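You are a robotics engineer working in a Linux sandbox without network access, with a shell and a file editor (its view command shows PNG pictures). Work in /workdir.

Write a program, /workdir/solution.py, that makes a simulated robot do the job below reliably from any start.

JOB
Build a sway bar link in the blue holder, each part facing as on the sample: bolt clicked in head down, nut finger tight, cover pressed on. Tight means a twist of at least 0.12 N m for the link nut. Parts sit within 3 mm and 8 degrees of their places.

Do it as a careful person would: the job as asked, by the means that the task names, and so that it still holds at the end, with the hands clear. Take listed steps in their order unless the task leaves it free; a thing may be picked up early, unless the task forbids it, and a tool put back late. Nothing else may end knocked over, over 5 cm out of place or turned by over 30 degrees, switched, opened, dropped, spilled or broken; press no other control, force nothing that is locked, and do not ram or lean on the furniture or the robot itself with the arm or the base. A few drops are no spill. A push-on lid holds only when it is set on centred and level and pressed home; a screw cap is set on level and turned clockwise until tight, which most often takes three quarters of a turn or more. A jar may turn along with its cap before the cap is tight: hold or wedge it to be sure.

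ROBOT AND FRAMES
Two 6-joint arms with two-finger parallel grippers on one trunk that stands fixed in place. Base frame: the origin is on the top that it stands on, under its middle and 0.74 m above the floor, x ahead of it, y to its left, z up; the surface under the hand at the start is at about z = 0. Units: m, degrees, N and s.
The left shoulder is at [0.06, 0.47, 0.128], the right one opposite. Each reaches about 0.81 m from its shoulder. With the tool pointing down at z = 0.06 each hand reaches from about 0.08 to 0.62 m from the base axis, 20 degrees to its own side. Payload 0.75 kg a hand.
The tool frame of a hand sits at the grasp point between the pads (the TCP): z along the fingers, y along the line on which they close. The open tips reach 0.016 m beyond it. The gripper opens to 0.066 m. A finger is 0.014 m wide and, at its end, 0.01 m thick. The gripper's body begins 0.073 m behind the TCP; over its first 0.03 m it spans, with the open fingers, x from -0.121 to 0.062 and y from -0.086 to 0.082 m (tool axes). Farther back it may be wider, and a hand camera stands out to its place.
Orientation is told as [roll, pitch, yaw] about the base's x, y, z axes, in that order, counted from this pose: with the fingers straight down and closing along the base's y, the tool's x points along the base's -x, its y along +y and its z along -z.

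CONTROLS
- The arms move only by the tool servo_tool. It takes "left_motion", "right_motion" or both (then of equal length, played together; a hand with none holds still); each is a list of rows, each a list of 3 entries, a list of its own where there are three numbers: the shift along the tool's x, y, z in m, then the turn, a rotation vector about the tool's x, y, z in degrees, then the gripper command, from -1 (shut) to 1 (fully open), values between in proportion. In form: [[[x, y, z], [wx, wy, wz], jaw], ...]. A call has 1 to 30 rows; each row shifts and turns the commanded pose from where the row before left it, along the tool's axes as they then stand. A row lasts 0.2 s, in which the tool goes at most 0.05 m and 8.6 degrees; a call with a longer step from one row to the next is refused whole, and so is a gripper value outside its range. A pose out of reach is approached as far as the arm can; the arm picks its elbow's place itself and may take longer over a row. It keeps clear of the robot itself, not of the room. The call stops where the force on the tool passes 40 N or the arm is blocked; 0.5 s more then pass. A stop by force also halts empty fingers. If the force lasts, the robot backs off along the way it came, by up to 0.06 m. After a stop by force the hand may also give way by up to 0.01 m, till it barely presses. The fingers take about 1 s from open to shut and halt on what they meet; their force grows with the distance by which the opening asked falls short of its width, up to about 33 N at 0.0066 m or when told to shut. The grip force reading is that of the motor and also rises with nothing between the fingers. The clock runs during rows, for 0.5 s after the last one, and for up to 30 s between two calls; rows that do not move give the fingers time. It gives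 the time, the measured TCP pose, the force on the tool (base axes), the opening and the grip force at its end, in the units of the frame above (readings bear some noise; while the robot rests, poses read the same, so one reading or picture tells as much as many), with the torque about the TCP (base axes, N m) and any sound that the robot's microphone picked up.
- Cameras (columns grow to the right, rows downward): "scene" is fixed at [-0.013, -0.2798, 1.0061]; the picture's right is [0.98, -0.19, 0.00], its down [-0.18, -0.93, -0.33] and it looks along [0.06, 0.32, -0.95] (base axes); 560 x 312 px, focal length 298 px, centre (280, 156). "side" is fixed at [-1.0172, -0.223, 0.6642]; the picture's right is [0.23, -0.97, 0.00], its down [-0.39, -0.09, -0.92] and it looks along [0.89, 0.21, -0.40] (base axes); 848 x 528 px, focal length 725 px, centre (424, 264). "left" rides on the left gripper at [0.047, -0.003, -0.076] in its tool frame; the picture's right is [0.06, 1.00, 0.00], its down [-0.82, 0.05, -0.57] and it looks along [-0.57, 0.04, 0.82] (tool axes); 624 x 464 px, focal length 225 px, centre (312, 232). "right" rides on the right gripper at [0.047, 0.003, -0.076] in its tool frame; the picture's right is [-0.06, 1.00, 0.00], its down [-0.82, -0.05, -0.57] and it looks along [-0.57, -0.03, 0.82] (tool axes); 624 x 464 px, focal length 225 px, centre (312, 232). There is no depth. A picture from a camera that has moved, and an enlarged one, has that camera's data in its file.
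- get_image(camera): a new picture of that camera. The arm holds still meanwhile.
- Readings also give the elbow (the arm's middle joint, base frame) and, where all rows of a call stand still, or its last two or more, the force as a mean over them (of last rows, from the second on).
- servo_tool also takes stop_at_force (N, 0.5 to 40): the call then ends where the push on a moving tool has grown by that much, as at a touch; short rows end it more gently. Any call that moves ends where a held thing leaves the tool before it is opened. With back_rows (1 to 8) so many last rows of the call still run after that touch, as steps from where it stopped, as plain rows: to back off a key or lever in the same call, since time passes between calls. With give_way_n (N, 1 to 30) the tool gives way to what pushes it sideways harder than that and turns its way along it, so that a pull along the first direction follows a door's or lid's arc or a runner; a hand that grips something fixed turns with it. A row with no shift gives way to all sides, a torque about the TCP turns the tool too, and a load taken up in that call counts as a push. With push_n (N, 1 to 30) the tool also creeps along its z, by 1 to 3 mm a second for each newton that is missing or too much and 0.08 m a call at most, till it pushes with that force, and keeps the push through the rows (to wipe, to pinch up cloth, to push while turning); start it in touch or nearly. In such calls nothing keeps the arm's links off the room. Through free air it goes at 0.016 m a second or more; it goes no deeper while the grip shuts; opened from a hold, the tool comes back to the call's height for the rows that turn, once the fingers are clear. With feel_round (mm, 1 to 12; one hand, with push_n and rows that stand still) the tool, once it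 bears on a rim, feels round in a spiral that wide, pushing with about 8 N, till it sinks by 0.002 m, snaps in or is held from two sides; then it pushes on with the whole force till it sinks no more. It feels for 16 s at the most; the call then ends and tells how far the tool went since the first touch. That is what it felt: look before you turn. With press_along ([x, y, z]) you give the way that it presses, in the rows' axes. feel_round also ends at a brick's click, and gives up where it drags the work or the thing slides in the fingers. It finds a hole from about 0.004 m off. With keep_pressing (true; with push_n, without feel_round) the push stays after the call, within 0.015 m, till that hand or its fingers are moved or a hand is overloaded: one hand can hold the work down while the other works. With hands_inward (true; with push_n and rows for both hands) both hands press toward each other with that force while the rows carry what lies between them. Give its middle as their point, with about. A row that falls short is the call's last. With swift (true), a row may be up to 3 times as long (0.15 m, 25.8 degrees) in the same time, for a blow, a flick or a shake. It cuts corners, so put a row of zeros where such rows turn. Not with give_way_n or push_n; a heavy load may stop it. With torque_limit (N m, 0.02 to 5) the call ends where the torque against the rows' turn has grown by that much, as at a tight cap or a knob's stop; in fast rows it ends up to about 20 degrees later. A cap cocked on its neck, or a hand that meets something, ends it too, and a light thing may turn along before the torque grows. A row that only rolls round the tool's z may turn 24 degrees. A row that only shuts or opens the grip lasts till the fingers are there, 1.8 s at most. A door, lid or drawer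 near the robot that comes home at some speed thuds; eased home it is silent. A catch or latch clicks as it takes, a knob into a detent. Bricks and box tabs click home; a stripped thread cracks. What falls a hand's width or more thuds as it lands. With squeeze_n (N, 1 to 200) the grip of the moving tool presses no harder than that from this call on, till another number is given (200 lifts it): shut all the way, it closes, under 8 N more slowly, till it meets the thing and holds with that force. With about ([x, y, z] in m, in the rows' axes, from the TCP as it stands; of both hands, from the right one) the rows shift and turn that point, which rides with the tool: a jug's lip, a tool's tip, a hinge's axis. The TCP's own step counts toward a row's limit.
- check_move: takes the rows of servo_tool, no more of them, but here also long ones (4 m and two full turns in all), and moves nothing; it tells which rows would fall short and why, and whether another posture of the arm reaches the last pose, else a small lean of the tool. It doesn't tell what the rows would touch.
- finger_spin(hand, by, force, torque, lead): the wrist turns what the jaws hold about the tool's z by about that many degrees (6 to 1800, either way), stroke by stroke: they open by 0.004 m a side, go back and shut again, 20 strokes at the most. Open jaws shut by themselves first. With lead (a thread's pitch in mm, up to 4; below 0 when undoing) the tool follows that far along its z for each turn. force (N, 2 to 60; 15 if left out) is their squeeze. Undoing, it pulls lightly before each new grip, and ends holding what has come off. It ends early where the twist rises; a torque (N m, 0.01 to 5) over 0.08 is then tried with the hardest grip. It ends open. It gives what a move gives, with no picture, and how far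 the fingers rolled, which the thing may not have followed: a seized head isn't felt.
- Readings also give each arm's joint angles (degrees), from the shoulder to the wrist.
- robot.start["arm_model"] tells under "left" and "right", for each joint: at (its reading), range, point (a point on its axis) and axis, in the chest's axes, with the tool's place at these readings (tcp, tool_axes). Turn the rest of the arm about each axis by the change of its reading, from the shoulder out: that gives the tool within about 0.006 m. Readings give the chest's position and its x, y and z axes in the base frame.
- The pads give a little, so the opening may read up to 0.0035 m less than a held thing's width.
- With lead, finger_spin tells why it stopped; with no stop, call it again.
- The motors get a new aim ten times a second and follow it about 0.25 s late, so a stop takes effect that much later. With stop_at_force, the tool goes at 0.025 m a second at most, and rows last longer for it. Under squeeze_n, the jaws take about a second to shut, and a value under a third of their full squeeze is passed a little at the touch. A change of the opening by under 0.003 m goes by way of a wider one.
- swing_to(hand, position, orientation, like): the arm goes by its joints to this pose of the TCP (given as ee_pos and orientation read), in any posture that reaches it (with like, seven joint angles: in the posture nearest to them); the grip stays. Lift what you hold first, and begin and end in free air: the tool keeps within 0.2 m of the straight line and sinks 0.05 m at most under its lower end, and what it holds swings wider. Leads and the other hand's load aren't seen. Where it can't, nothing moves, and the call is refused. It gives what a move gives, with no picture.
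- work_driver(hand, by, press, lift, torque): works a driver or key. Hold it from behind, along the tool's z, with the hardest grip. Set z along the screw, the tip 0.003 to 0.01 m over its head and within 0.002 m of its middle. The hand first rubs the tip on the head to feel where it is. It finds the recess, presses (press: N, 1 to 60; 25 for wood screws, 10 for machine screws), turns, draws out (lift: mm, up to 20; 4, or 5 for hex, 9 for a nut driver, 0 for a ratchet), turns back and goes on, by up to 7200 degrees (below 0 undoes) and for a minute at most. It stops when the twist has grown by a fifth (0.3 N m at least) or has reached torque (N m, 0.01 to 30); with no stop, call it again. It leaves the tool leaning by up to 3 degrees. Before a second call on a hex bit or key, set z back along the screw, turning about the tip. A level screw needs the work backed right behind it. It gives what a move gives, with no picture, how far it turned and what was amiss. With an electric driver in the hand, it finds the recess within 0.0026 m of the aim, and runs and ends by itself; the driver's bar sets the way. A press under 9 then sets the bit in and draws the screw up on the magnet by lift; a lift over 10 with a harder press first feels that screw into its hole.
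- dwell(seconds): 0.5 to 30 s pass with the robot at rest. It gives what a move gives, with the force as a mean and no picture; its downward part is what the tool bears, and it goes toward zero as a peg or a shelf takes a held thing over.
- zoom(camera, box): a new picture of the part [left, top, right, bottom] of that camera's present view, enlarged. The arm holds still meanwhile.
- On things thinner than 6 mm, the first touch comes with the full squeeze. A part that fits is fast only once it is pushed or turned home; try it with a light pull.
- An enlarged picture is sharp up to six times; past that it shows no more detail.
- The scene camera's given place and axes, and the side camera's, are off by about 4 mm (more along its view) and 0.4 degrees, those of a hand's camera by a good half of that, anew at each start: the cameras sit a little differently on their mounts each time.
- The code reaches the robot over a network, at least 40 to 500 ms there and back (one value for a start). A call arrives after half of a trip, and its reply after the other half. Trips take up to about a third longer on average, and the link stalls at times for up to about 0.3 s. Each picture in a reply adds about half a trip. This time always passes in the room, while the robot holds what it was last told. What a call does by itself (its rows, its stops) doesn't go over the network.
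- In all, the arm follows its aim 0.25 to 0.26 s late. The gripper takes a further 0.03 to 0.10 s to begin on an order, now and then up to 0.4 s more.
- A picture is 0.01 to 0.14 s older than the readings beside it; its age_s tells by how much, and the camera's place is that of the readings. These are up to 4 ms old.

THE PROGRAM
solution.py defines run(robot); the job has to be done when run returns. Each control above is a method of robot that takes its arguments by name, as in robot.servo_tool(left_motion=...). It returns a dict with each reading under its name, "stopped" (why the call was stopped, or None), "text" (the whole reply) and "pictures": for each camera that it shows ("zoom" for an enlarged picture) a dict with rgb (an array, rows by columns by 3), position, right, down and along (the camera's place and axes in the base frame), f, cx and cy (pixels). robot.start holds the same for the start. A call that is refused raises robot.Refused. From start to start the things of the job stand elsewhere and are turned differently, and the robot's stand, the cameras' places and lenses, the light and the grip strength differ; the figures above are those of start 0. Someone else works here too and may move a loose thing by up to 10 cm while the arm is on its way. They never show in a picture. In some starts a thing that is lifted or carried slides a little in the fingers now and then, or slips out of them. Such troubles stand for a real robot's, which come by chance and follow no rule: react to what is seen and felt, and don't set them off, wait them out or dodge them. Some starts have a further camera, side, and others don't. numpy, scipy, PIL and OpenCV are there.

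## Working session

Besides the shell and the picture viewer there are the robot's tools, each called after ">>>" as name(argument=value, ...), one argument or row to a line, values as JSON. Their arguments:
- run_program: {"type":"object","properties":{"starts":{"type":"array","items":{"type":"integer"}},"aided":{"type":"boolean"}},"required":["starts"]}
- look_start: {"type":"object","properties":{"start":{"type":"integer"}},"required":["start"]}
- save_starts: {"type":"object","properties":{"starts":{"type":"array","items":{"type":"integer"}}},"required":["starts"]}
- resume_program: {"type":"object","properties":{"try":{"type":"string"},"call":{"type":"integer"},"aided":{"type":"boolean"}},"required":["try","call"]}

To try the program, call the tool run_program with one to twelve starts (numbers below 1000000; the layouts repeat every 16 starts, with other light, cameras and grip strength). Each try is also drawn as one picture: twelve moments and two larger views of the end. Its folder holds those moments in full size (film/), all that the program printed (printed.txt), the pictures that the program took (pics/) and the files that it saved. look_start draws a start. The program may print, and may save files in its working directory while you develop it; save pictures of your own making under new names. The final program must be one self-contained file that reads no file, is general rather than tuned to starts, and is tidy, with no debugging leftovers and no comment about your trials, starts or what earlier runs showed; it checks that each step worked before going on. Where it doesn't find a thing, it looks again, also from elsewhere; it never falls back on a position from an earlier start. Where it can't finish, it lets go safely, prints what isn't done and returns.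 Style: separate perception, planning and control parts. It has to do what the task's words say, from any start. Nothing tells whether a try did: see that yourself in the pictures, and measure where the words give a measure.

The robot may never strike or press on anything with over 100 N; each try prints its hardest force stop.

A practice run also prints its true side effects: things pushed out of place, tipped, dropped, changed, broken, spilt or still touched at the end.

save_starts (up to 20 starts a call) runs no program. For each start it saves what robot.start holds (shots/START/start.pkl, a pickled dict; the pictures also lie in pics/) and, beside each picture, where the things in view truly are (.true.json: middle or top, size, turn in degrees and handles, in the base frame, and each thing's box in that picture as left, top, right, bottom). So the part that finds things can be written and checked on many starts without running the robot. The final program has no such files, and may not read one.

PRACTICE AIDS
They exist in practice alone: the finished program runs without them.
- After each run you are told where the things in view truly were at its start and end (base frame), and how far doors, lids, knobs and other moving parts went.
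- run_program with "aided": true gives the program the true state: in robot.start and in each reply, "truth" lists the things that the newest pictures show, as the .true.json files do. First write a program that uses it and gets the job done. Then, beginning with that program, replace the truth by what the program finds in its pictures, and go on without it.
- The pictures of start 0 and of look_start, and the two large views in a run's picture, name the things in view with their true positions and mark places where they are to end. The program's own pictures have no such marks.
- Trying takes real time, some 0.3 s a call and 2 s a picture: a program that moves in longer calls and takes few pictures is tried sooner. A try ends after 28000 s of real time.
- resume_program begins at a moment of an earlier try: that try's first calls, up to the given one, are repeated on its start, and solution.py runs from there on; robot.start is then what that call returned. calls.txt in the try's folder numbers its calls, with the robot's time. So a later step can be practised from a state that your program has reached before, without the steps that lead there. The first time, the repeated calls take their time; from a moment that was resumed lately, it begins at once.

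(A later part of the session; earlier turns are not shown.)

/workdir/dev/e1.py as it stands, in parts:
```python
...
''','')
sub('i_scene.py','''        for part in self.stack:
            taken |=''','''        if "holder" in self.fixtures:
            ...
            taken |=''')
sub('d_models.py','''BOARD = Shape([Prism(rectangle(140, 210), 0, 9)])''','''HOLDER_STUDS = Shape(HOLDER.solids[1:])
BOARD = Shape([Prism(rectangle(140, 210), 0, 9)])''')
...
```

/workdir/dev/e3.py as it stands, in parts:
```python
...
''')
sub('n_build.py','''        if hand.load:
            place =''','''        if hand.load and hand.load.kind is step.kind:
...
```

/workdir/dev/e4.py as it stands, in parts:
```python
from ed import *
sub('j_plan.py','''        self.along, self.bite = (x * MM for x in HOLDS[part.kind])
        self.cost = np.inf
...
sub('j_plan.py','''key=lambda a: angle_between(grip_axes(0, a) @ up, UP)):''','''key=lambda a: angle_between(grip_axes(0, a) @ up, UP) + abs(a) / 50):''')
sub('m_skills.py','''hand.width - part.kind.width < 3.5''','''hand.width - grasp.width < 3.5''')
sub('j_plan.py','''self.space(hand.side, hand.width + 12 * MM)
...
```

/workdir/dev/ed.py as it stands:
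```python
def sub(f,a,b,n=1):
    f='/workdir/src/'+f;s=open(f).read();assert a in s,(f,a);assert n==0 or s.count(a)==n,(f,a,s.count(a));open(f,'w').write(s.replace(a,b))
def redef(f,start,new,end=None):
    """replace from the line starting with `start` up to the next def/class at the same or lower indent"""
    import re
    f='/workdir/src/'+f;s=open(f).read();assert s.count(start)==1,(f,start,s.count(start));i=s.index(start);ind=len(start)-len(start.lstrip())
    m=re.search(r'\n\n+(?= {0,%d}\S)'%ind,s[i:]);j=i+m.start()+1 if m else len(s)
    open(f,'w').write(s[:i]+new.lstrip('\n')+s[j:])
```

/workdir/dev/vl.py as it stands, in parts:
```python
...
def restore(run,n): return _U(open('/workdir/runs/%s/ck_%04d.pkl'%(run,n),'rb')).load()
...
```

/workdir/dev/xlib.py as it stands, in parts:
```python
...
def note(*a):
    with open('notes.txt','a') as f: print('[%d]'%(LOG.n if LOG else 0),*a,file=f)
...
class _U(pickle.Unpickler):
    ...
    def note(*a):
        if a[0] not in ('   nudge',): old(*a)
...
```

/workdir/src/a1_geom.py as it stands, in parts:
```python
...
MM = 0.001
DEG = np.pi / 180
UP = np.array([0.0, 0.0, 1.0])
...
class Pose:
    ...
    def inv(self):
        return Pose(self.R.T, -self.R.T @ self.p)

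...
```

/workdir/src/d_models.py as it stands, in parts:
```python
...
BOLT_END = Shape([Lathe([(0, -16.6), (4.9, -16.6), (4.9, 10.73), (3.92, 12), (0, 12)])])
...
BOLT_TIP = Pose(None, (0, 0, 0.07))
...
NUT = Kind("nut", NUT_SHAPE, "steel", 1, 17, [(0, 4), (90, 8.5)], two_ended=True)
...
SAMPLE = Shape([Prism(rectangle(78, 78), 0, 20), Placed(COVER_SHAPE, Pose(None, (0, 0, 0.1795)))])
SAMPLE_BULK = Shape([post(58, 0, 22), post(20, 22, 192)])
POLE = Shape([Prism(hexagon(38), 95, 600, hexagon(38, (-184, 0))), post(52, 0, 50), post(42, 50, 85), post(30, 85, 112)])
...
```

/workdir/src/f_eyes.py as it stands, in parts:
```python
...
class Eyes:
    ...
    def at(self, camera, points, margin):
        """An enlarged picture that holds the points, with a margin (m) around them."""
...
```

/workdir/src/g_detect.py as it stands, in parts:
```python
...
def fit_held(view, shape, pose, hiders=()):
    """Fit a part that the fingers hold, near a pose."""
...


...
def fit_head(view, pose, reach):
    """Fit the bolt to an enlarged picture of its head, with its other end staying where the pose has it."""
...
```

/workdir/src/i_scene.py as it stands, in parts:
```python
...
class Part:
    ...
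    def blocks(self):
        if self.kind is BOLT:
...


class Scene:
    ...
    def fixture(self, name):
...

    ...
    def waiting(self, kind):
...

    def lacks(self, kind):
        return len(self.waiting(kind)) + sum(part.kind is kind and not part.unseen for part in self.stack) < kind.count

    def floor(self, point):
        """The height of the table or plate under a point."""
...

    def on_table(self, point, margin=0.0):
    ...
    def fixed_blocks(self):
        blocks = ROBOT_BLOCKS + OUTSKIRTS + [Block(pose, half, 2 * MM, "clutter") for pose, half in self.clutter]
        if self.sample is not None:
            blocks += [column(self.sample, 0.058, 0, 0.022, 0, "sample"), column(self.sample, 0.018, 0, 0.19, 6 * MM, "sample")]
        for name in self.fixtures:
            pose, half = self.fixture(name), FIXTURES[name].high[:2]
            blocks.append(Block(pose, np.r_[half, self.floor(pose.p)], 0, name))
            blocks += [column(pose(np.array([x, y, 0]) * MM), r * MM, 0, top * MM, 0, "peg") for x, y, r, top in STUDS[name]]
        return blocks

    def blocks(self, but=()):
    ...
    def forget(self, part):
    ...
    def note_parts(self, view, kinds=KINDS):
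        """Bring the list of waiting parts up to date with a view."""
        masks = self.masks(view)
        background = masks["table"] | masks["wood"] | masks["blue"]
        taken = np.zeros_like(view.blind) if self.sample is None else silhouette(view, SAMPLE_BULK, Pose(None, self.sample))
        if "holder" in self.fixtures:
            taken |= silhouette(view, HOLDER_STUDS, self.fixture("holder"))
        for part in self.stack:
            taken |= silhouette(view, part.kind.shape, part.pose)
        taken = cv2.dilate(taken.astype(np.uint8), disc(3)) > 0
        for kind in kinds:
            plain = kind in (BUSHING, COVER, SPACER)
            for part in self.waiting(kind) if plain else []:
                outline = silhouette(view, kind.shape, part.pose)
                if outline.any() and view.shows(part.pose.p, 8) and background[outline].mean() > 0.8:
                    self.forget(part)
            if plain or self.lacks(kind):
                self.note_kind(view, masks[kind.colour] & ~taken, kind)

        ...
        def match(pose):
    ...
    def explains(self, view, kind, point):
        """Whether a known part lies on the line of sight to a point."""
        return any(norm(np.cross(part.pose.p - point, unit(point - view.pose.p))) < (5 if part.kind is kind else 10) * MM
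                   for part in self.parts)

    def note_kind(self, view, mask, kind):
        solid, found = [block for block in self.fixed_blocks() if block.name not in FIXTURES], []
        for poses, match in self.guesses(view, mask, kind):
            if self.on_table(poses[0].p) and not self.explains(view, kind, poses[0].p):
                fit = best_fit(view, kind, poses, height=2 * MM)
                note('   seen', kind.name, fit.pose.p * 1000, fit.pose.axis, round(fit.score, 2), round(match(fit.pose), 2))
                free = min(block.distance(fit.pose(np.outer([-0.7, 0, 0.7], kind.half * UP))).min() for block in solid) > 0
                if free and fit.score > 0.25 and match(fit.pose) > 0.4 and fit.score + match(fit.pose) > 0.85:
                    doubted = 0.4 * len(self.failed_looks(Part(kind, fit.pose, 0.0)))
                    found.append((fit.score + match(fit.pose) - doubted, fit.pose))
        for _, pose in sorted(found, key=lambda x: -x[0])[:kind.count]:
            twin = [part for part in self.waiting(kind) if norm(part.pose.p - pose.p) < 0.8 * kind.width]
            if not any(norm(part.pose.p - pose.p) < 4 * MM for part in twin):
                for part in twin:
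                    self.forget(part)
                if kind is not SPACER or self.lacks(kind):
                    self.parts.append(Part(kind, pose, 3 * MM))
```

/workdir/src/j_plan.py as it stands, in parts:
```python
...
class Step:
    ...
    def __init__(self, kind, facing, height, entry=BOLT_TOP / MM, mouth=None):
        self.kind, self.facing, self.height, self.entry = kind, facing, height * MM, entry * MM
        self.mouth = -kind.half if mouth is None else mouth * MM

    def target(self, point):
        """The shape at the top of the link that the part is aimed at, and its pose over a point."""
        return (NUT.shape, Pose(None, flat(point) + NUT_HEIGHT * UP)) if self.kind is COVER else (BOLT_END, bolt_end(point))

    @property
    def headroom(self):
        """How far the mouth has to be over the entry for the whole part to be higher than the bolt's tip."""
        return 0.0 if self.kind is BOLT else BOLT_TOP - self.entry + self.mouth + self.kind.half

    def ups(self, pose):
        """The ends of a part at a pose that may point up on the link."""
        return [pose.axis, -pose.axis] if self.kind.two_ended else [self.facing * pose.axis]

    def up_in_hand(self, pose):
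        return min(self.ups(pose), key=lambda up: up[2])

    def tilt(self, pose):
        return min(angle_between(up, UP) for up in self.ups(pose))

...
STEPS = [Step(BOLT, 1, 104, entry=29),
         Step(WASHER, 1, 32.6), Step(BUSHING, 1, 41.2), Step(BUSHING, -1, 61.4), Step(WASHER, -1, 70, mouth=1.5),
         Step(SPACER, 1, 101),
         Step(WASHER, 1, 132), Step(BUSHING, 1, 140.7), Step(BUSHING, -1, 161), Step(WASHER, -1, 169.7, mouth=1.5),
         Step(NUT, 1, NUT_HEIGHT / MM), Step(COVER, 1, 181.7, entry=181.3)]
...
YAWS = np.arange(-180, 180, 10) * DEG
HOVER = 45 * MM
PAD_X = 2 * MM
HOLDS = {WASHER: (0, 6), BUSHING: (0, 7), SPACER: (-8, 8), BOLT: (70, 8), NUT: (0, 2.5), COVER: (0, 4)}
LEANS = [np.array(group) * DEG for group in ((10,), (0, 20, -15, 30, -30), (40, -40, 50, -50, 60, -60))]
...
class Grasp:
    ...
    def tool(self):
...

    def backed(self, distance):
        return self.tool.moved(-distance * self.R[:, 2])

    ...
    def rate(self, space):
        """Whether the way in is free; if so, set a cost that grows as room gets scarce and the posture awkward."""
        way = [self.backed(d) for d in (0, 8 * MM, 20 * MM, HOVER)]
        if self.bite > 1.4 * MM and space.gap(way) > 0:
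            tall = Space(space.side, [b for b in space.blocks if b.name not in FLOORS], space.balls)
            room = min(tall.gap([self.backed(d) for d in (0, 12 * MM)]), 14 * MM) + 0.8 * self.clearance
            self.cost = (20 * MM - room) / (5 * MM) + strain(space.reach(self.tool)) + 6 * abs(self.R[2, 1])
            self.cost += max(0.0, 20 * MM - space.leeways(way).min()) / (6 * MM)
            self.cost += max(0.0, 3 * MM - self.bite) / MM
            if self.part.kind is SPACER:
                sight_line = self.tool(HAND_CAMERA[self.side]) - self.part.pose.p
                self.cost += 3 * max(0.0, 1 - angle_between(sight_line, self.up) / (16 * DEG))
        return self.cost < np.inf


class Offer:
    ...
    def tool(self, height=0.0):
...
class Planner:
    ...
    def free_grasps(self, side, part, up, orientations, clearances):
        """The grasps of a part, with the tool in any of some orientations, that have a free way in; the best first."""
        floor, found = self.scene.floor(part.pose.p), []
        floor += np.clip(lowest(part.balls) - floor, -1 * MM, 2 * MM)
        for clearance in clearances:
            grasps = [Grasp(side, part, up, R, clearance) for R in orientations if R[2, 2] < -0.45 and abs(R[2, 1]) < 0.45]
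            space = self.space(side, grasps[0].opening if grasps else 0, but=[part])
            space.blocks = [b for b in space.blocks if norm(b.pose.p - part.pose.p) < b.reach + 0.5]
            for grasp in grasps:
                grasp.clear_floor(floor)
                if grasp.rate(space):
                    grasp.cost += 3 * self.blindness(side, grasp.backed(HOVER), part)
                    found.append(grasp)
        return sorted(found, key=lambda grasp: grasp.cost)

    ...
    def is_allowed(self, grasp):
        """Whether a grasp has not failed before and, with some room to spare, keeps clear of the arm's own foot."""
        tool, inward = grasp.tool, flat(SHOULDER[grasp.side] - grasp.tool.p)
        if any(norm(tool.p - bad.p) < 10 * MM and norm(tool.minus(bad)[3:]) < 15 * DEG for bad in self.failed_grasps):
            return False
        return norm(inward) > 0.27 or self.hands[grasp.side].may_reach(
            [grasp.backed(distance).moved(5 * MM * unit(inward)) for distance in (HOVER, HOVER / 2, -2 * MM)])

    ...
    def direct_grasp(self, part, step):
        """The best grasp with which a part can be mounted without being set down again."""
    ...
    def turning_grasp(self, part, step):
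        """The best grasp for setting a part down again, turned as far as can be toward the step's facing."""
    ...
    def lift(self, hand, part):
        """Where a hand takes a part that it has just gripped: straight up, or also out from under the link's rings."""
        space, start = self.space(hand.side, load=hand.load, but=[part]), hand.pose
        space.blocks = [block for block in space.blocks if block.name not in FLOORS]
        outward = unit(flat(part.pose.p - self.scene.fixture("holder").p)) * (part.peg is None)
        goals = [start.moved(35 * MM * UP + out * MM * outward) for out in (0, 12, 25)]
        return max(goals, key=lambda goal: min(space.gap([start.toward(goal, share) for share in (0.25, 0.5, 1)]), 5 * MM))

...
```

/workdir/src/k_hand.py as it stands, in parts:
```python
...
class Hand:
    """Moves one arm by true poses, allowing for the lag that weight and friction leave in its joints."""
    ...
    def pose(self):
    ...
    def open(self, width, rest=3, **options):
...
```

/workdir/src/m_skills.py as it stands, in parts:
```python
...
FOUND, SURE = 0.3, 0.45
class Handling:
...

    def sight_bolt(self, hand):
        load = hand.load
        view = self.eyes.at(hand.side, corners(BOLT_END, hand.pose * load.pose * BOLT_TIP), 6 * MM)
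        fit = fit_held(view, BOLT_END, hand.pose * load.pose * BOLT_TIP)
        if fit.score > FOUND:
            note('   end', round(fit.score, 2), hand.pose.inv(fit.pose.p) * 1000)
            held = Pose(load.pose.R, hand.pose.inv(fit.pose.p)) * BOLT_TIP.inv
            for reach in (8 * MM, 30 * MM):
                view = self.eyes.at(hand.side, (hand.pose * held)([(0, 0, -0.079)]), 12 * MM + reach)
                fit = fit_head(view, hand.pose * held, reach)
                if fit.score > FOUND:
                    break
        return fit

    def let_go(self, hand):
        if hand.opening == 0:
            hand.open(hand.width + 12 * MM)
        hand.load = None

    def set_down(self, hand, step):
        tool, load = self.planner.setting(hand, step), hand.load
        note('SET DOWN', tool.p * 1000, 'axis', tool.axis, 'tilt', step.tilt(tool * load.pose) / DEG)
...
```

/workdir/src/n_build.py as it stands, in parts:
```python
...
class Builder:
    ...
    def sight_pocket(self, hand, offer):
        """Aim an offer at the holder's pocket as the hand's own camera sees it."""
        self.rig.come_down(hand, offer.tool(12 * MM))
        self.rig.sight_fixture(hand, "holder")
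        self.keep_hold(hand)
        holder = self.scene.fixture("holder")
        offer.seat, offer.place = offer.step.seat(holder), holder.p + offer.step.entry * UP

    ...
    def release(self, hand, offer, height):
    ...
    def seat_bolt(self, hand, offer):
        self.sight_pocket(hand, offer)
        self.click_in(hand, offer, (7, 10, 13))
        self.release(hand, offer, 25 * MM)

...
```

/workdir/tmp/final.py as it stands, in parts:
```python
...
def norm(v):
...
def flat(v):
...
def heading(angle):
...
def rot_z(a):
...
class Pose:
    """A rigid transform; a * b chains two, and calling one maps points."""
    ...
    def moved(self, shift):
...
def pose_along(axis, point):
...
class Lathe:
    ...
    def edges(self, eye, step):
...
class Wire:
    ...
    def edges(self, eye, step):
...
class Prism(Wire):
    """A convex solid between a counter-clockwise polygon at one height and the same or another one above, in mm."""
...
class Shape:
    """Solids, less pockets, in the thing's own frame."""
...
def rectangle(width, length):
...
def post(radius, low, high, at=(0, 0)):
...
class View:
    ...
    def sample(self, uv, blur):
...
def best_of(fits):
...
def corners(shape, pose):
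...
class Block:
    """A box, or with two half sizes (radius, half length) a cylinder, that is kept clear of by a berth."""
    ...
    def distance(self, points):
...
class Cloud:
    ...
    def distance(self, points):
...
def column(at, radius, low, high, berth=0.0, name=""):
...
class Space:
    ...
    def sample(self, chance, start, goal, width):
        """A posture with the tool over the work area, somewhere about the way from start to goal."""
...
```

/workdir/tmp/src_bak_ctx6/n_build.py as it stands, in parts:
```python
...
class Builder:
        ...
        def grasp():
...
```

View /workdir/tmp/a.png

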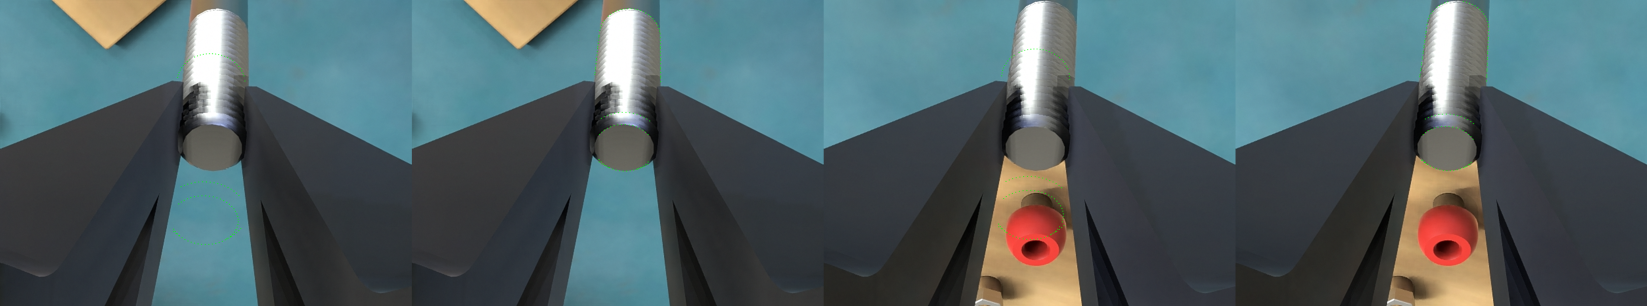

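```bash
cd /workdir/dev; cat > t6.py <<'EOF'
import glob,re,collections,numpy as np
for f in sorted(glob.glob('/workdir/runs/04[0-8]_*/notes.txt')+glob.glob('/workdir/runs/05*/notes.txt')):
    kind=None;out=[];k=0;prev='';j=0
    for l in open(f):
        if ' TAKE ' in l: kind=l.split()[2];k+=1;j=0
        if ' load ' in l:
            d=np.array(l.split('[')[2].split(']')[0].split(),float)
            if np.linalg.norm(d[:3])>2.0 and float(l.split()[2])>0.3 and 'sunk' not in prev and 'pressed' not in prev and not(kind=='bolt' and abs(d[2])<2): out.append('%d.%d:%s %.1f(%.0f°)'%(k,j,kind[:3],np.linalg.norm(d[[0,2]]) if kind!='bolt' else d[2],d[4]))
            j+=1
        if 'unsure' not in l: prev=l
    print(f.split('/')[3][-8:],k,' '.join(out))
EOF
python3 t6.py
```

```text
start102 13 
start103 12 
start105 13 
_start91 12 
_start93 2 
_start94 7 6.0:spa 8.3(14°) 6.1:spa 22.8(-146°) 6.2:spa 15.9(133°)
_start95 5 
_start96 14 6.4:spa 3.4(107°) 6.5:spa 16.4(78°) 7.0:spa 4.4(0°) 7.2:spa 5.5(176°) 7.3:spa 12.0(-171°) 7.4:spa 4.4(-7°) 7.5:spa 2.4(7°) 7.6:spa 2.4(-2°) 7.8:spa 3.4(12°) 7.10:spa 0.3(-0°) 7.11:spa 7.1(-8°)
_start95 0 
_start95 3 
_start95 2 2.0:spa 2.2(-0°)
start104 12 5.2:was 4.3(1°)
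start108 12 
start109 13 1.0:spa 2.3(-1°) 5.1:bus 3.0(-3°) 9.0:bus 2.0(-0°) 13.0:cov 3.1(0°)
start110 13 
start111 12 6.0:spa 2.0(0°)
start112 13 7.1:spa 2.5(1°)
_start97 12 
_start99 12 
start114 13 10.1:bus 2.2(-2°) 12.2:nut 2.0(-1°) 13.0:cov 2.0(0°)
start116 14 
start117 13 
start118 14 1.0:spa 2.1(-1°)
start119 13 6.1:was 2.6(-5°) 9.1:bus 2.5(0°)
start121 13 2.0:was 3.1(-0°)
start122 17 
start126 13 
start127 13 6.0:spa 3.2(0°) 7.0:spa 2.9(-3°)
start128 14 6.0:bus 2.9(-0°) 8.1:spa 2.4(1°)
start129 10 
start131 10 
start136 10 3.1:was 3.9(-4°)
start141 11 
start143 13 12.1:nut 2.0(-1°)
start144 13 13.2:cov 5.5(-62°)
start146 21 
start147 14 
start148 14 
start149 1 
start150 16 10.1:bus 3.8(-3°)
start151 12 
```

```bash
cd /workdir/dev; python3 - <<'EOF'
from ed import *
sub('j_plan.py','BOLT: (70, 8)','BOLT: (40, 8)')
sub('j_plan.py','''    def backed(self, distance):''','''    @property
    def hover(self):
        """How far back the hand waits, with its fingertips short of the part, before it closes in."""
        behind = self.bite + (self.part.kind.half - self.along) * abs(self.up @ self.R[:, 2])
        return max(45 * MM, behind + 15 * MM)

    def backed(self, distance):''')
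sub('j_plan.py','HOVER = 45 * MM\n','')
sub('j_plan.py','(0, 8 * MM, 20 * MM, HOVER)','(0, 8 * MM, 20 * MM, self.hover)')
sub('j_plan.py','grasp.backed(HOVER), part','grasp.backed(grasp.hover), part')
sub('j_plan.py','(HOVER, HOVER / 2, -2 * MM)','(grasp.hover, grasp.hover / 2, -2 * MM)')
sub('m_skills.py','grasp.backed(HOVER)','grasp.backed(grasp.hover)')
sub('j_plan.py','start.moved(35 * MM * UP + out','start.moved((35 * MM + part.kind.half / 4) * UP + out')
sub('n_build.py','offer.tool(12 * MM))','offer.tool(24 * MM))')
sub('n_build.py','self.release(hand, offer, 25 * MM)','self.release(hand, offer, 55 * MM)')
redef('m_skills.py','    def sight_bolt(','''
    def sight_bolt(self, hand):
        """Fit the held bolt's upper end, which may have slid along its length, and then its head."""
        load = hand.load
        end = hand.pose * load.pose * BOLT_TIP
        view = self.eyes.at(hand.side, corners(BOLT_END, end), 6 * MM)
        fit = fit_held(view, BOLT_END, end)
        if fit.score < SURE:
            slid = [end.moved(-slide * MM * end.axis) for slide in range(-12, 40, 5)]
            view = self.eyes.at(hand.side, np.vstack([corners(BOLT_END, pose) for pose in slid]), 6 * MM)
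            fit = best_of(fit_held(view, BOLT_END, pose) for pose in slid)
        if fit.score > FOUND:
            note('   end', round(fit.score, 2), hand.pose.inv(fit.pose.p) * 1000)
            held = Pose(load.pose.R, hand.pose.inv(fit.pose.p)) * BOLT_TIP.inv
            for reach in (8 * MM, 30 * MM):
                view = self.eyes.at(hand.side, (hand.pose * held)([(0, 0, -0.079)]), 12 * MM + reach)
                fit = fit_head(view, hand.pose * held, reach)
                if fit.score > FOUND:
                    break
        return fit
''')
EOF
grep -n HOVER ../src/*; sed -n 1,75p ../src/g_detect.py;  sed -n 165,192p ../src/g_detect.py
```

```text
# ======================================================================
# Perception: finding things in a view
# ======================================================================

TABLE_COLOUR = np.array([0.28, 0.47, 0.53], np.float32)
CELL = 2 * MM
PLAN = np.stack(np.meshgrid(np.arange(-0.25, 0.45, CELL), np.arange(-0.45, 0.45, CELL), indexing="ij"), -1)


def disc(radius):
    return cv2.getStructuringElement(cv2.MORPH_ELLIPSE, (2 * int(max(radius, 1)) + 1,) * 2)


def silhouette(view, shape, pose):
    mask = np.zeros(view.blind.shape, np.uint8)
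    for solid in shape.solids:
        points = pose(solid.edges(pose.inv(view.pose.p), 10 * MM)[0])
        points = points[view.pose.inv(points)[:, 2] > 0.03]
        if len(points) > 2:
            cv2.fillConvexPoly(mask, cv2.convexHull(np.clip(view.pixels(points), -2e4, 2e4).astype(np.int32)), 1)
    return mask > 0


def colour_masks(view):
    """Which pixels have the colours of the table and of the things on it, once the table's is made the usual one."""
    smooth = cv2.GaussianBlur(view.rgb.astype(np.float32), (0, 0), 0.7)
    red, green, blue = cv2.split(smooth)
    teal = (green > 1.15 * red + 3) & (blue > 1.1 * red + 3) & (blue < 1.33 * green) & ~view.blind
    table = np.median(smooth[teal], axis=0) if teal.sum() > 500 else 255 * TABLE_COLOUR
    hue, strength, value = cv2.split(cv2.cvtColor(smooth * (TABLE_COLOUR / table), cv2.COLOR_RGB2HSV))
    masks = {"table": (np.abs(hue - 193) < 11) & (strength > 0.3) & (value > 0.2),
             "blue": (hue > 205) & (hue < 238) & (strength > 0.26) & (value > 0.3),
             "wood": (hue > 26) & (hue < 46) & (strength > 0.27) & (strength < 0.6),
             "red": ((hue < 15) | (hue > 340)) & (strength > 0.45) & (value > 0.12),
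             "yellow": (hue < 70) & ((hue > 42) & (strength > 0.6) | (hue > 47) & (strength > 0.4)) & (value > 0.45),
             "gold": (hue < 85) & ((hue > 45) & (strength > 0.33) | (hue > 35) & (strength > 0.56)),
             "black": (value < 0.35) & ((strength < 0.33) | (value < 0.2)),
             "steel": (strength < 0.22) & (value > 0.3),
             "pale": (strength < 0.3) & (value > 0.6)}
    return {name: mask & ~view.blind for name, mask in masks.items()}


def colour_match(view, mask, shape, pose):
    """How well a mask fills a shape's outline and leaves the border around it empty, 1 at best."""
    inside = silhouette(view, shape, pose)
    border = (cv2.dilate(inside.astype(np.uint8), disc(4 * MM / view.pixel_size(pose.p))) > 0) & ~inside & ~view.blind
    inside &= ~view.blind
    return float(mask[inside].mean() - 0.7 * mask[border].mean()) if inside.any() and border.any() else 0.0


def from_above(view, layer, z, plan=PLAN):
    """A layer of the picture as it falls on the plan of the table, for things at a height."""
    uv = (view.pixels(np.dstack([plan, np.full(plan.shape[:2], z)])) - 0.5).astype(np.float32)
    return cv2.remap(layer.astype(np.float32), uv[..., 0], uv[..., 1], cv2.INTER_LINEAR)


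def best_slabs(own, table, shape, count):
    """Poses at which a rectangular plate best covers its own colour with the table around it."""
    half = shape.high[:2] / CELL
    span = np.arange(-int(norm(half)) - 8, int(norm(half)) + 9)
    cells = np.stack(np.meshgrid(span, span, indexing="ij"), -1)
    best, best_yaw = np.full(own.shape, -9.0), np.zeros(own.shape)
    for yaw in np.arange(0, 180, 5) * DEG:
        beyond = (np.abs(cells @ rot_z(yaw)[:2, :2]) - half).max(-1)
        inside, ring = beyond < 0, (beyond > 1) & (beyond < 7)
        kernel = (inside / inside.sum() - 0.7 * ring / ring.sum()).astype(np.float32)
        score = cv2.filter2D(own - table, -1, kernel, borderType=cv2.BORDER_CONSTANT)
        best_yaw[score > best], best = yaw, np.maximum(best, score)
    found = []
    for _ in range(count):
        cell = np.unravel_index(best.argmax(), best.shape)
        if best[cell] > 0.75:
            found.append(Pose(rot_z(best_yaw[cell]), np.r_[PLAN[cell], 0]))
        if norm(middle) > 0.08 and max(size) * CELL > 0.05:
            boxes.append((Pose(rot_z(turn * DEG), np.r_[middle, 0.024]), np.r_[np.array(size) * CELL / 2 + 3 * MM, 0.024]))
    return boxes


def blobs(view, mask, kind):
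    """(pixel, way across the table) of patches of a mask that are about as large as a part."""
    ground = view.at_height(view.size / 2, 0) if view.ray(view.size / 2)[2] < -0.3 else view.pose(0.3 * UP)
    scale = view.pixel_size(ground)
    mask = cv2.morphologyEx(mask.astype(np.uint8), cv2.MORPH_CLOSE, disc(1.5 * MM / scale))
    if kind is SPACER:
        mask &= 1 - cv2.dilate(cv2.morphologyEx(mask, cv2.MORPH_OPEN, disc(0.018 / scale)), disc(2 * MM / scale))
    mask = cv2.morphologyEx(mask, cv2.MORPH_OPEN, disc((3 if kind is SPACER else 0.7) * MM / scale))
    found = []
    for outline in cv2.findContours(mask, cv2.RETR_EXTERNAL, cv2.CHAIN_APPROX_SIMPLE)[0]:
        middle, size, turn = cv2.minAreaRect(outline)
        point = view.at_height(middle, 0.015)
        extent = np.array(size) * view.pixel_size(point)
        if view.ray(middle)[2] < -0.2 and 0.45 * kind.width < extent.min() and extent.max() < 1.6 * kind.shape.size:
            along = heading(turn * DEG + (size[1] > size[0]) * np.pi / 2)[:2]
            found.append((np.array(middle) + 0.5, unit(view.at_height(middle + 3 * along, 0.015) - point)))
    return found


def dark_bores(view):
    """(pixel, contrast) of round black spots within a lighter rim, as the mouth of a standing spacer is."""
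    plan = cv2.resize(PLAN, None, fx=2, fy=2)
    value = from_above(view, np.where(view.blind, 0, view.rgb.max(2) + 12.0), 2 * SPACER.half, plan)
```

```bash
cd /workdir/dev; for r in 147:488:533 148:561:606 151:510:555; do IFS=: read s a b <<< $r; echo == $s; awk -F'[][]' -v a=$((a-3)) -v b=$b '$2>=a && $2<=b' ../runs/051_start$s/notes.txt | grep -v "sample\|seen spacer" | cut -c1-150; done; cat ../src/f_eyes.py | sed -n 8,83p
```

```text
== 147
[486] DROPPING washer [112.23 225.91  89.52]
[488] TROUBLE the washer has slipped out of the fingers
[501]    seen cover [111.92 227.96  17.71] [ 0.04 -0.42  0.9 ] 0.55 0.63
[501] search ['washer'] -0.02 0.17
[506] search ['washer'] 0.2 0.3
[511] search ['washer'] 0.22 0.08
[516] search ['washer'] 0.22 -0.1
[523] search ['washer'] 0.2 -0.3
[528] search ['washer'] -0.02 -0.2
[533] TROUBLE no washer is found
== 148
[559] DROPPING washer [ 177.71 -126.37  109.68]
[560] HEARD heard: thud
[561] TROUBLE the washer has slipped out of the fingers
[574]    seen cover [ 177.18 -124.76    8.22] [-0.17 -0.06  0.98] 0.59 0.47
[574] search ['washer'] -0.02 0.17
[579] search ['washer'] 0.2 0.3
[584] search ['washer'] 0.22 0.08
[589] search ['washer'] 0.22 -0.1
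[596] search ['washer'] 0.2 -0.3
[601] search ['washer'] -0.02 -0.2
[606] TROUBLE no washer is found
== 151
[508] DROPPING bushing [155.51  44.38 117.88]
[509] HEARD heard: thud
[510] TROUBLE the bushing has slipped out of the fingers
[523]    seen bushing [ 234.91 -152.01   13.21] [0.03 0.99 0.15] 0.42 0.38
[523] search ['bushing'] -0.02 0.17
[528] search ['bushing'] 0.2 0.3
[533] search ['bushing'] 0.22 0.08
[538] search ['bushing'] 0.22 -0.1
[545]    seen bushing [ 236.71 -150.63   13.76] [-0.95 -0.02 -0.3 ] 0.41 0.49
[545] search ['bushing'] 0.2 -0.3
[550] search ['bushing'] -0.02 -0.2
[555] TROUBLE no bushing is found
    return pose(np.array(np.meshgrid(*zip(shape.low, shape.high))).reshape(3, -1).T)


class Eyes:
    """Takes pictures and gives them their cameras' true poses."""

    def __init__(self, link, calibration, hands):
        self.link, self.calibration, self.hands = link, calibration, hands
        self.lenses = {name: View(link.start["pictures"][name], name) for name in (*SIDES, "scene")}

    def lens(self, camera):
        """The camera's whole view as it is placed now, for telling what it would show."""
        view = self.lenses[camera]
        view.q = self.hands[camera].q if camera in SIDES else None
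        view.pose = self.calibration.camera(view)
        return self.masked(view)

    def masked(self, view):
        if view.source in SIDES:
            tool, mask = self.calibration.tool(view.source, view.q), np.zeros(view.blind.shape, np.uint8)
            for finger in fingers(self.hands[view.source].width).solids:
                outline = view.pixels(tool([a + share * (b - a) for a, b in finger.lines[:4] for share in (0.1, 1)]))
                cv2.fillConvexPoly(mask, cv2.convexHull(outline.astype(np.int32)), 1)
            view.blind = cv2.dilate(mask, np.ones((5, 5))) > 0
        return view

    def taken(self, picture, camera):
        """The view of a new picture, which also tells where its arm has come to rest."""
        view = self.calibration.adopt(View(picture, camera))
        if camera in SIDES:
            self.hands[camera].q = view.q
        return self.masked(view)

    def whole(self, camera):
        return self.taken(self.link("get_image", camera=camera)["pictures"][camera], camera)

    def enlarged(self, camera, box):
        return self.taken(self.link("zoom", camera=camera, box=[int(round(x)) for x in box])["pictures"]["zoom"], camera)

    def at(self, camera, points, margin):
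        """An enlarged picture that holds the points, with a margin (m) around them."""
        lens = self.lens(camera)
        uv = np.clip(lens.pixels(points), 0, lens.size)
        extent = np.ptp(uv, axis=0) + 2 * margin / lens.pixel_size(np.mean(points, axis=0))
        half = np.clip((extent / lens.size).max(), 1 / 6, 1) * lens.size / 2
        middle = np.clip((uv.min(0) + uv.max(0)) / 2, half, lens.size - half)
        return self.enlarged(camera, np.r_[middle - half, middle + half])

    def mosaic(self, camera, points, detail):
        """Enlarged pictures, joined to one that holds the points at so many m a pixel."""
        lens = self.whole(camera)
        gain = float(np.clip(lens.pixel_size(np.mean(points, axis=0)) / detail, 1, 6))
        uv = np.clip(lens.pixels(points), 0, lens.size)
        low, high, tile = np.floor(uv.min(0)), np.ceil(uv.max(0)), np.round(lens.size / gain)
        wanted = np.zeros(lens.size[::-1], np.uint8)
        cv2.fillConvexPoly(wanted, cv2.convexHull(uv.astype(np.int32)), 1)
        canvas = np.zeros((*np.round((high - low) * gain).astype(int)[::-1], 3), np.uint8)
        filled, centre = np.zeros(canvas.shape[:2], bool), (lens.centre - low) * gain
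        for top in np.arange(low[1], high[1] - 2, tile[1] - 1):
            used = np.flatnonzero(wanted[int(top):int(top + tile[1])].any(0))
            for left in np.arange(used[0], used[-1] - 2, tile[0] - 1):
                corner = np.minimum((left, top), lens.size - tile)
                view = self.enlarged(camera, np.r_[corner, corner + tile])
                scale = lens.f * gain / view.f
                warp = np.c_[np.eye(2) * scale, centre - 0.5 - scale * (view.centre - 0.5)]
                covered = cv2.warpAffine(np.ones(view.blind.shape, np.float32), warp, canvas.shape[1::-1]) > 0.99
                (u0, v0), (u1, v1) = corner.astype(int), (corner + tile).astype(int)
                exposure = lens.rgb[v0:v1, u0:u1].mean((0, 1)) / np.maximum(view.rgb.mean((0, 1)), 1)
                even = np.clip(view.rgb * exposure, 0, 255).astype(np.uint8)
                canvas[covered] = cv2.warpAffine(even, warp, canvas.shape[1::-1])[covered]
                filled |= covered
        told = lens.told
        view = View(dict(rgb=canvas, f=lens.f * gain, cx=centre[0], cy=centre[1], position=told.p,
                         right=told.R[:, 0], down=told.R[:, 1], along=told.R[:, 2]), camera)
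        self.masked(self.calibration.adopt(view)).blind |= ~filled
        return view
```

```bash
cd /workdir/dev; sed -n 128,166p ../src/g_detect.py; sed -n 1,110p ../src/h_space.py
```

```text
            name = "nut board" if nut > cup + 0.17 else "bolt board"
            found[name] = fit_edges(view, FIXTURES[name], pose, spread(2 * MM, 0.5 * DEG), (2, 1.2))
    return found


def find_sample(view, masks, boards):
    """The sample's foot: a wooden square under a column with red bushings and a yellow cover."""
    def share(mask, z, radius):
        kernel = disc(radius / CELL).astype(np.float32)
        return cv2.filter2D(from_above(view, mask, z), -1, kernel / kernel.sum())
    wood = masks["wood"].copy()
    for board in boards:
        wood &= ~silhouette(view, BOARD, board)
    foot = share(wood | masks["red"] | masks["gold"], 0.02, 0.038) - share(masks["table"], 0.02, 0.038)
    stack = sum(share(masks[colour], z, 0.008) for colour, z in (("red", 0.05), ("red", 0.15), ("yellow", 0.18)))
    score = foot + 0.4 * stack + 0.3 * share(masks["table"], 0, 0.08)
    cell = np.unravel_index(score.argmax(), score.shape)
    if foot[cell] < 0.3 or stack[cell] < 0.6:
        return None
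    fit = best_of(fit_flat(view, SAMPLE, Pose(rot_z(a * DEG), np.r_[PLAN[cell], 0]), 25 * MM) for a in range(0, 90, 10))
    note('sample', foot[cell], stack[cell], PLAN[cell], fit.pose.p, fit.score)
    return flat(fit.pose.p) if fit.score > 0.35 else None


def find_table(view, masks):
    """Cells of the plan that the view shows to be the table's top."""
    return cv2.morphologyEx((from_above(view, masks["table"], 0) > 0.5).astype(np.uint8), cv2.MORPH_OPEN, disc(3)) > 0


def find_clutter(view, masks, table):
    """Boxes around pale things on the table that have no part in the job, such as the sign."""
    pale = ((from_above(view, masks["pale"], 0.02) > 0.5) & table).astype(np.uint8)
    pale = cv2.morphologyEx(cv2.morphologyEx(pale, cv2.MORPH_CLOSE, disc(4)), cv2.MORPH_OPEN, disc(5))
    boxes = []
    for outline in cv2.findContours(pale, cv2.RETR_EXTERNAL, cv2.CHAIN_APPROX_SIMPLE)[0]:
        middle, size, turn = cv2.minAreaRect(outline[:, 0, ::-1].astype(np.float32))
        middle = PLAN[0, 0] + np.array(middle) * CELL
        if norm(middle) > 0.08 and max(size) * CELL > 0.05:
            boxes.append((Pose(rot_z(turn * DEG), np.r_[middle, 0.024]), np.r_[np.array(size) * CELL / 2 + 3 * MM, 0.024]))


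# ======================================================================
# Planning: free space, and routes through it
# ======================================================================

class Block:
    """A box, or with two half sizes (radius, half length) a cylinder, that is kept clear of by a berth."""

    def __init__(self, pose, half, berth=0.0, name=""):
        self.pose, self.half, self.berth, self.name = pose, np.array(half, float), berth, name
        self.reach = norm(self.half) + berth

    def distance(self, points):
        q = np.abs((points - self.pose.p) @ self.pose.R)
        if len(self.half) == 2:
            q = np.stack([np.hypot(q[..., 0], q[..., 1]), q[..., 2]], -1)
        q = q - self.half
        return np.linalg.norm(np.maximum(q, 0), axis=-1) + np.minimum(q.max(-1), 0) - self.berth


class Cloud:
    """Balls (x, y, z, radius) that are kept clear of like a block."""

    def __init__(self, balls, berth, name):
        self.balls, self.berth, self.name = balls, berth, name
        self.pose = Pose(None, balls[:, :3].mean(0))
        self.reach = (np.linalg.norm(balls[:, :3] - self.pose.p, axis=1) + balls[:, 3]).max() + berth

    def distance(self, points):
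        return (cdist(points, self.balls[:, :3]) - self.balls[:, 3]).min(1) - self.berth


def column(at, radius, low, high, berth=0.0, name=""):
    return Block(Pose(None, (at[0], at[1], (low + high) / 2)), (radius, (high - low) / 2), berth, name)


ROBOT_BLOCKS = [Block(Pose(rot_y(-20 * DEG), (-0.103, 0, 0.377)), (0.017, 0.3), 4 * MM, "pole"),
                column((0, 0), 0.05, 0, 0.05, 2 * MM, "pole foot"), column((0, 0), 0.042, 0, 0.085, 2 * MM, "pole mount"),
                column((0, 0), 0.03, 0, 0.112, 2 * MM, "pole socket")]
for shoulder in SHOULDER.values():
    ROBOT_BLOCKS += [column(shoulder, 0.062, 0, 0.16, 4 * MM, "turret"),
                     column(shoulder, 0.105, 0, 0.02, 0, "arm foot"),
                     Block(Pose(None, (shoulder[0] - 0.13, shoulder[1], 0.035)), (0.07, 0.05, 0.035), 4 * MM, "arm box")]
OUTSKIRTS = [Block(Pose(None, (x, y, 0.13)), (0.1, 0.25, 0.14), name="outskirts")
             for x, y in ((0.56, -0.2), (0.56, 0.2), (0.51, -0.67), (-0.36, -0.2), (-0.36, 0.2))]
TABLE = Block(Pose(None, (0, 0, -0.5)), (2, 2, 0.5), name="table")


def finger_balls():
    """Balls (x, y, z, radius) that fill a shut gripper's finger on the +y side."""
    balls = []
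    for h in (1, 3, 6, 10, 15, 21, 28, 36, 46, 58, 72):
        inner, outer = 0.07 * h, min(2.2 + 0.42 * h, 31)
        r = (outer - inner) / 2
        low, high = max(-3.2 - 0.4 * h, -29) + r, min(8 + 0.3 * h, 29) - r
        balls += [(x, inner + r, 16.7 - h, r) for x in np.linspace(low, high, 3)]
    return np.array(balls) * MM


FINGER_BALLS = finger_balls()
BODY_BALLS = np.array([(x, y, -86, 17) for x in (-8, 8) for y in range(-70, 71, 20)]
                      + [(51, 0, -82, 13), (34, 0, -90, 12), (-96, 0, -102, 26), (-78, 0, -115, 26), (-45, 0, -122, 22)]
                      + [(0, 0, z, 30) for z in (-125, -160, -200)]) * MM


def gripper_balls(width):
    finger = FINGER_BALLS + [0, width / 2, 0, 0]
    return np.vstack([finger, finger * [1, -1, 1, 1], BODY_BALLS])


def part_balls(kind, pose):
    """Balls that fill a part."""
    if kind is BOLT:
        balls = [(0, 0, z, 5) for z in range(-72, 80, 8)] + [(*heading(k)[:2] * 6, -78.8, 3.2) for k in np.arange(6) * 60 * DEG]
    else:
        radius, half = kind.radius / MM, kind.half / MM
        r = min(0.6 * radius, half)
        balls = [(*heading(a)[:2] * (radius - r), z, r) for a in np.arange(8) * 45 * DEG
                 for z in np.unique(np.linspace(r - half, half - r, int(half / r) + 1))]
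    return placed(np.array(balls) * MM, pose)


def placed(balls, pose):
    return np.c_[pose(balls[:, :3]), balls[:, 3]]


def arm_balls(side, q, wrist):
    elbow, share = elbow_at(side, q), np.linspace(0, 1, 8)[:, None]
    links = np.vstack([wrist + share * (elbow - wrist), elbow + 0.45 * share[1::2] * (SHOULDER[side] - elbow)])
    return np.c_[links, np.full(len(links), 0.036)]


class Space:
    """The room that one arm has, with the balls that its hand and what it holds fill."""

    def __init__(self, side, blocks, balls):
        self.side, self.blocks, self.balls = side, blocks, balls

    def gaps(self, tools, joints=None):
        """For each tool pose the least distance to a block."""
        balls = np.array([placed(self.balls, tool) for tool in tools])
        if joints is not None:
            arms = [arm_balls(self.side, q, tool.p - HAND_LENGTH * tool.axis) for q, tool in zip(joints, tools)]
            balls = np.concatenate([balls, arms], 1)
        centres, radii = balls[..., :3], balls[..., 3]
        least = np.full(len(tools), 0.05)
        for block in self.blocks:
            near = np.linalg.norm(centres - block.pose.p, axis=-1) < block.reach + radii + 0.05
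            if near.any():
```

```bash
cd /workdir/dev; python3 - <<'EOF'
from ed import *
sub('g_detect.py',"return flat(fit.pose.p) if fit.score > 0.35 else None","return Pose(rot_z(fit.pose.yaw), flat(fit.pose.p)) if fit.score > 0.35 else None")
sub('g_detect.py',"PLAN[cell], fit.pose.p, fit.score)","PLAN[cell], fit.pose.p, fit.pose.yaw / DEG, fit.score)")
sub('i_scene.py','''            blocks += [column(self.sample, 0.058, 0, 0.022, 0, "sample"), column(self.sample, 0.018, 0, 0.19, 6 * MM, "sample")]''',
'''            blocks += [Block(self.sample, (0.039, 0.039, 0.02), 3 * MM, "sample"),
                       column(self.sample.p, 0.018, 0, 0.19, 6 * MM, "sample")]''')
sub('i_scene.py','SAMPLE_BULK, Pose(None, self.sample))','SAMPLE_BULK, self.sample)')
sub('d_models.py','SAMPLE_BULK = Shape([post(58, 0, 22), post(20, 22, 192)])','SAMPLE_BULK = Shape([Prism(rectangle(82, 82), 0, 22), post(20, 22, 192)])')
sub('i_scene.py','''    def lacks(self, kind):
        return len(self.waiting(kind)) + sum(part.kind is kind and not part.unseen for part in self.stack) < kind.count
''','''    def surplus(self, kind):
        """How many more parts of a kind are believed in than there are."""
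        return len(self.waiting(kind)) + sum(part.kind is kind and not part.unseen for part in self.stack) - kind.count

    def lacks(self, kind):
        return self.surplus(kind) < 0

    def is_doubtful(self, part):
        return not part.examined and self.surplus(part.kind) > 0
''')
sub('i_scene.py','''                   for part in self.parts)

    def note_kind''','''                   for part in self.parts if part.kind is kind or not self.is_doubtful(part))

    def note_kind''')
sub('i_scene.py','''            twin = [part for part in self.waiting(kind) if norm(part.pose.p - pose.p) < 0.8 * kind.width]
            if not any(norm(part.pose.p - pose.p) < 4 * MM for part in twin):
                for part in twin:
                    self.forget(part)
''','''            near = [part for part in self.parts if norm(part.pose.p - pose.p) < 0.8 * kind.width]
            if not any(part.kind is kind and norm(part.pose.p - pose.p) < 4 * MM for part in near):
                for part in near:
                    if part.kind is kind or self.lacks(kind) and self.is_doubtful(part):
                        self.forget(part)
''')
EOF
grep -n "\.sample" ../src/*.py | grep -v "view.sample" | cut -c1-150
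cat >> vl.py <<'EOF'
def upgrade(rig):
    S=rig.scene
    if S.sample is not None and not isinstance(S.sample,Pose): S.sample=Pose(None,S.sample)
    return rig
def ck(run,tag):
    import re
    n=[int(re.match(r'\[(\d+)',l).group(1)) for l in open(f'/workdir/runs/{run}/notes.txt') if 'CHECKPOINT '+tag+' ' in l][0]
    o=restore(run,n);return upgrade(getattr(o,'rig',o))
EOF
cat > t7.py <<'EOF'
from vl import *
rng=np.random.default_rng(int(sys.argv[1]));Hand.may_reach=lambda s,p:True
res={}
for run in sys.argv[2:]:
    rig=ck(run,'step 8');S=rig.scene;P=rig.planner;base=list(S.parts);H=S.fixture('holder').p
    for i in range(20):
        st=STEPS[[9,8,10,11,5][i%5]];kind=st.kind
        while True:
            b=S.fixture(rng.choice(['bolt board','nut board'])).p;p=b+rng.uniform(-0.2,1)*(H-b)+np.r_[rng.normal(0,0.05,2),0]
            tilt,h=kind.rests[rng.integers(len(kind.rests))];pose=pose_along(np.cos(tilt*DEG)*UP+np.sin(tilt*DEG)*heading(rng.uniform(0,7)),flat(p)+(h*MM+S.floor(p))*UP)
            if kind is NUT and tilt==0: pose=pose*Pose(rot_z(rng.uniform(0,7)))
            if kind is NUT and tilt: pose=max((pose*Pose(rot_z(a*DEG)) for a in range(0,60,2)),key=lambda q:q(NUT.shape.edges(np.array([.1,.1,.1]),0.002)[0])[:,2].min())
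            part=Part(kind,pose,1.5*MM);S.parts=list(base);B=part.balls
            if min((bl.distance(B[:,:3])+bl.berth-B[:,3]).min() for bl in S.blocks()[1:])>-1.2*MM and S.on_table(p): break
        S.parts=base+[part];t=time.time()
        g=P.direct_grasp(part,st);r='direct' if g else 'turn' if P.turning_grasp(part,st) else 'NONE'
        res.setdefault(kind.name,[]).append(r)
        if r=='NONE': print(run,kind.name,tilt,pose.p*1000,sorted([(round(float((bl.distance(B[:,:3])+bl.berth-B[:,3]).min()*1000)),bl.name) for bl in S.blocks([part])[1:]])[:3],'%.0fs'%(time.time()-t),flush=True)
import collections
print({k:dict(collections.Counter(v)) for k,v in res.items()})
EOF
export OPENBLAS_NUM_THREADS=1; (timeout 550 python3 t7.py 1 051_start146 051_start147 051_start151 > ../tmp/o1 2>&1 &) ; timeout 550 python3 t7.py 2 051_start148 051_start150 050_start144; sleep 20; cat ../tmp/o1
```

```text
../src/h_space.py:157:            aim = self.sample(chance, start, goal, min(1.0, 0.3 + turn / 80))
../src/i_scene.py:32:        self.sample, self.clutter = None, []
../src/i_scene.py:72:        if self.sample is not None:
../src/i_scene.py:73:            blocks += [Block(self.sample, (0.039, 0.039, 0.02), 3 * MM, "sample"),
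../src/i_scene.py:74:                       column(self.sample.p, 0.018, 0, 0.19, 6 * MM, "sample")]
../src/i_scene.py:136:        if sample is not None and (self.sample is None or view.source == "scene"):
../src/i_scene.py:137:            self.sample = sample
../src/i_scene.py:158:        return ([name for name in FIXTURES if name not in self.fixtures] + ["sample"] * (self.sample is None)
../src/i_scene.py:169:        taken = np.zeros_like(view.blind) if self.sample is None else silhouette(view, SAMPLE_BULK, self.sample)
051_start148 washer 0 [72.19 18.38  3.5 ] [(7, 'holder'), (8, 'pole foot'), (16, 'pole mount')] 1s
051_start148 nut 90 [ 159.48 -284.53   17.5 ] [(-1, 'bolt board'), (2, 'peg'), (40, 'peg')] 0s
051_start148 cover 180 [102.    -1.54  16.3 ] [(0, 'holder'), (4, 'peg'), (6, 'washer')] 7s
051_start148 nut 90 [ 112.99 -164.41   17.5 ] [(-1, 'bolt board'), (13, 'bushing'), (20, 'peg')] 0s
051_start148 nut 90 [140.02 234.17  17.5 ] [(-1, 'nut board'), (14, 'nut'), (18, 'peg')] 0s
051_start148 nut 90 [ 176.95 -241.13   17.5 ] [(-1, 'bolt board'), (16, 'peg'), (24, 'peg')] 0s
051_start150 nut 90 [125.1  276.29  17.5 ] [(-1, 'bolt board'), (25, 'peg'), (27, 'peg')] 0s
050_start144 nut 90 [ -51.13 -260.05    8.5 ] [(7, 'nut board'), (49, 'peg'), (94, 'nut')] 0s
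{'washer': {'NONE': 1, 'turn': 5, 'direct': 6}, 'bushing': {'turn': 4, 'direct': 8}, 'nut': {'NONE': 6, 'direct': 6}, 'cover': {'NONE': 1, 'direct': 7, 'turn': 4}, 'spacer': {'direct': 11, 'turn': 1}}
051_start146 nut 90 [ 66.79 -95.16   8.5 ] [(24, 'nut board'), (57, 'bushing'), (58, 'peg')] 0s
051_start146 washer 0 [65.83 39.72  3.5 ] [(2, 'holder'), (11, 'pole foot'), (19, 'pole mount')] 1s
051_start146 bushing 180 [ 69.11 -16.41  10.  ] [(5, 'holder'), (8, 'pole foot'), (16, 'pole mount')] 15s
051_start146 nut 90 [ 86.3  183.92   8.5 ] [(19, 'bolt board'), (54, 'peg'), (67, 'cover')] 0s
051_start147 nut 90 [122.58 162.9   17.5 ] [(-1, 'nut board'), (3, 'peg'), (48, 'peg')] 0s
051_start147 nut 90 [181.19 143.92   8.5 ] [(-1, 'nut board'), (28, 'peg'), (59, 'bushing')] 0s
051_start151 nut 90 [216.55 145.6   17.5 ] [(-1, 'bolt board'), (9, 'peg'), (21, 'bushing')] 0s
051_start151 nut 0 [135.02  -2.46   4.  ] [(14, 'holder'), (41, 'peg'), (51, 'peg')] 0s
{'washer': {'direct': 5, 'NONE': 1, 'turn': 6}, 'bushing': {'turn': 4, 'direct': 7, 'NONE': 1}, 'nut': {'NONE': 6, 'direct': 6}, 'cover': {'turn': 5, 'direct': 7}, 'spacer': {'direct': 12}}
```

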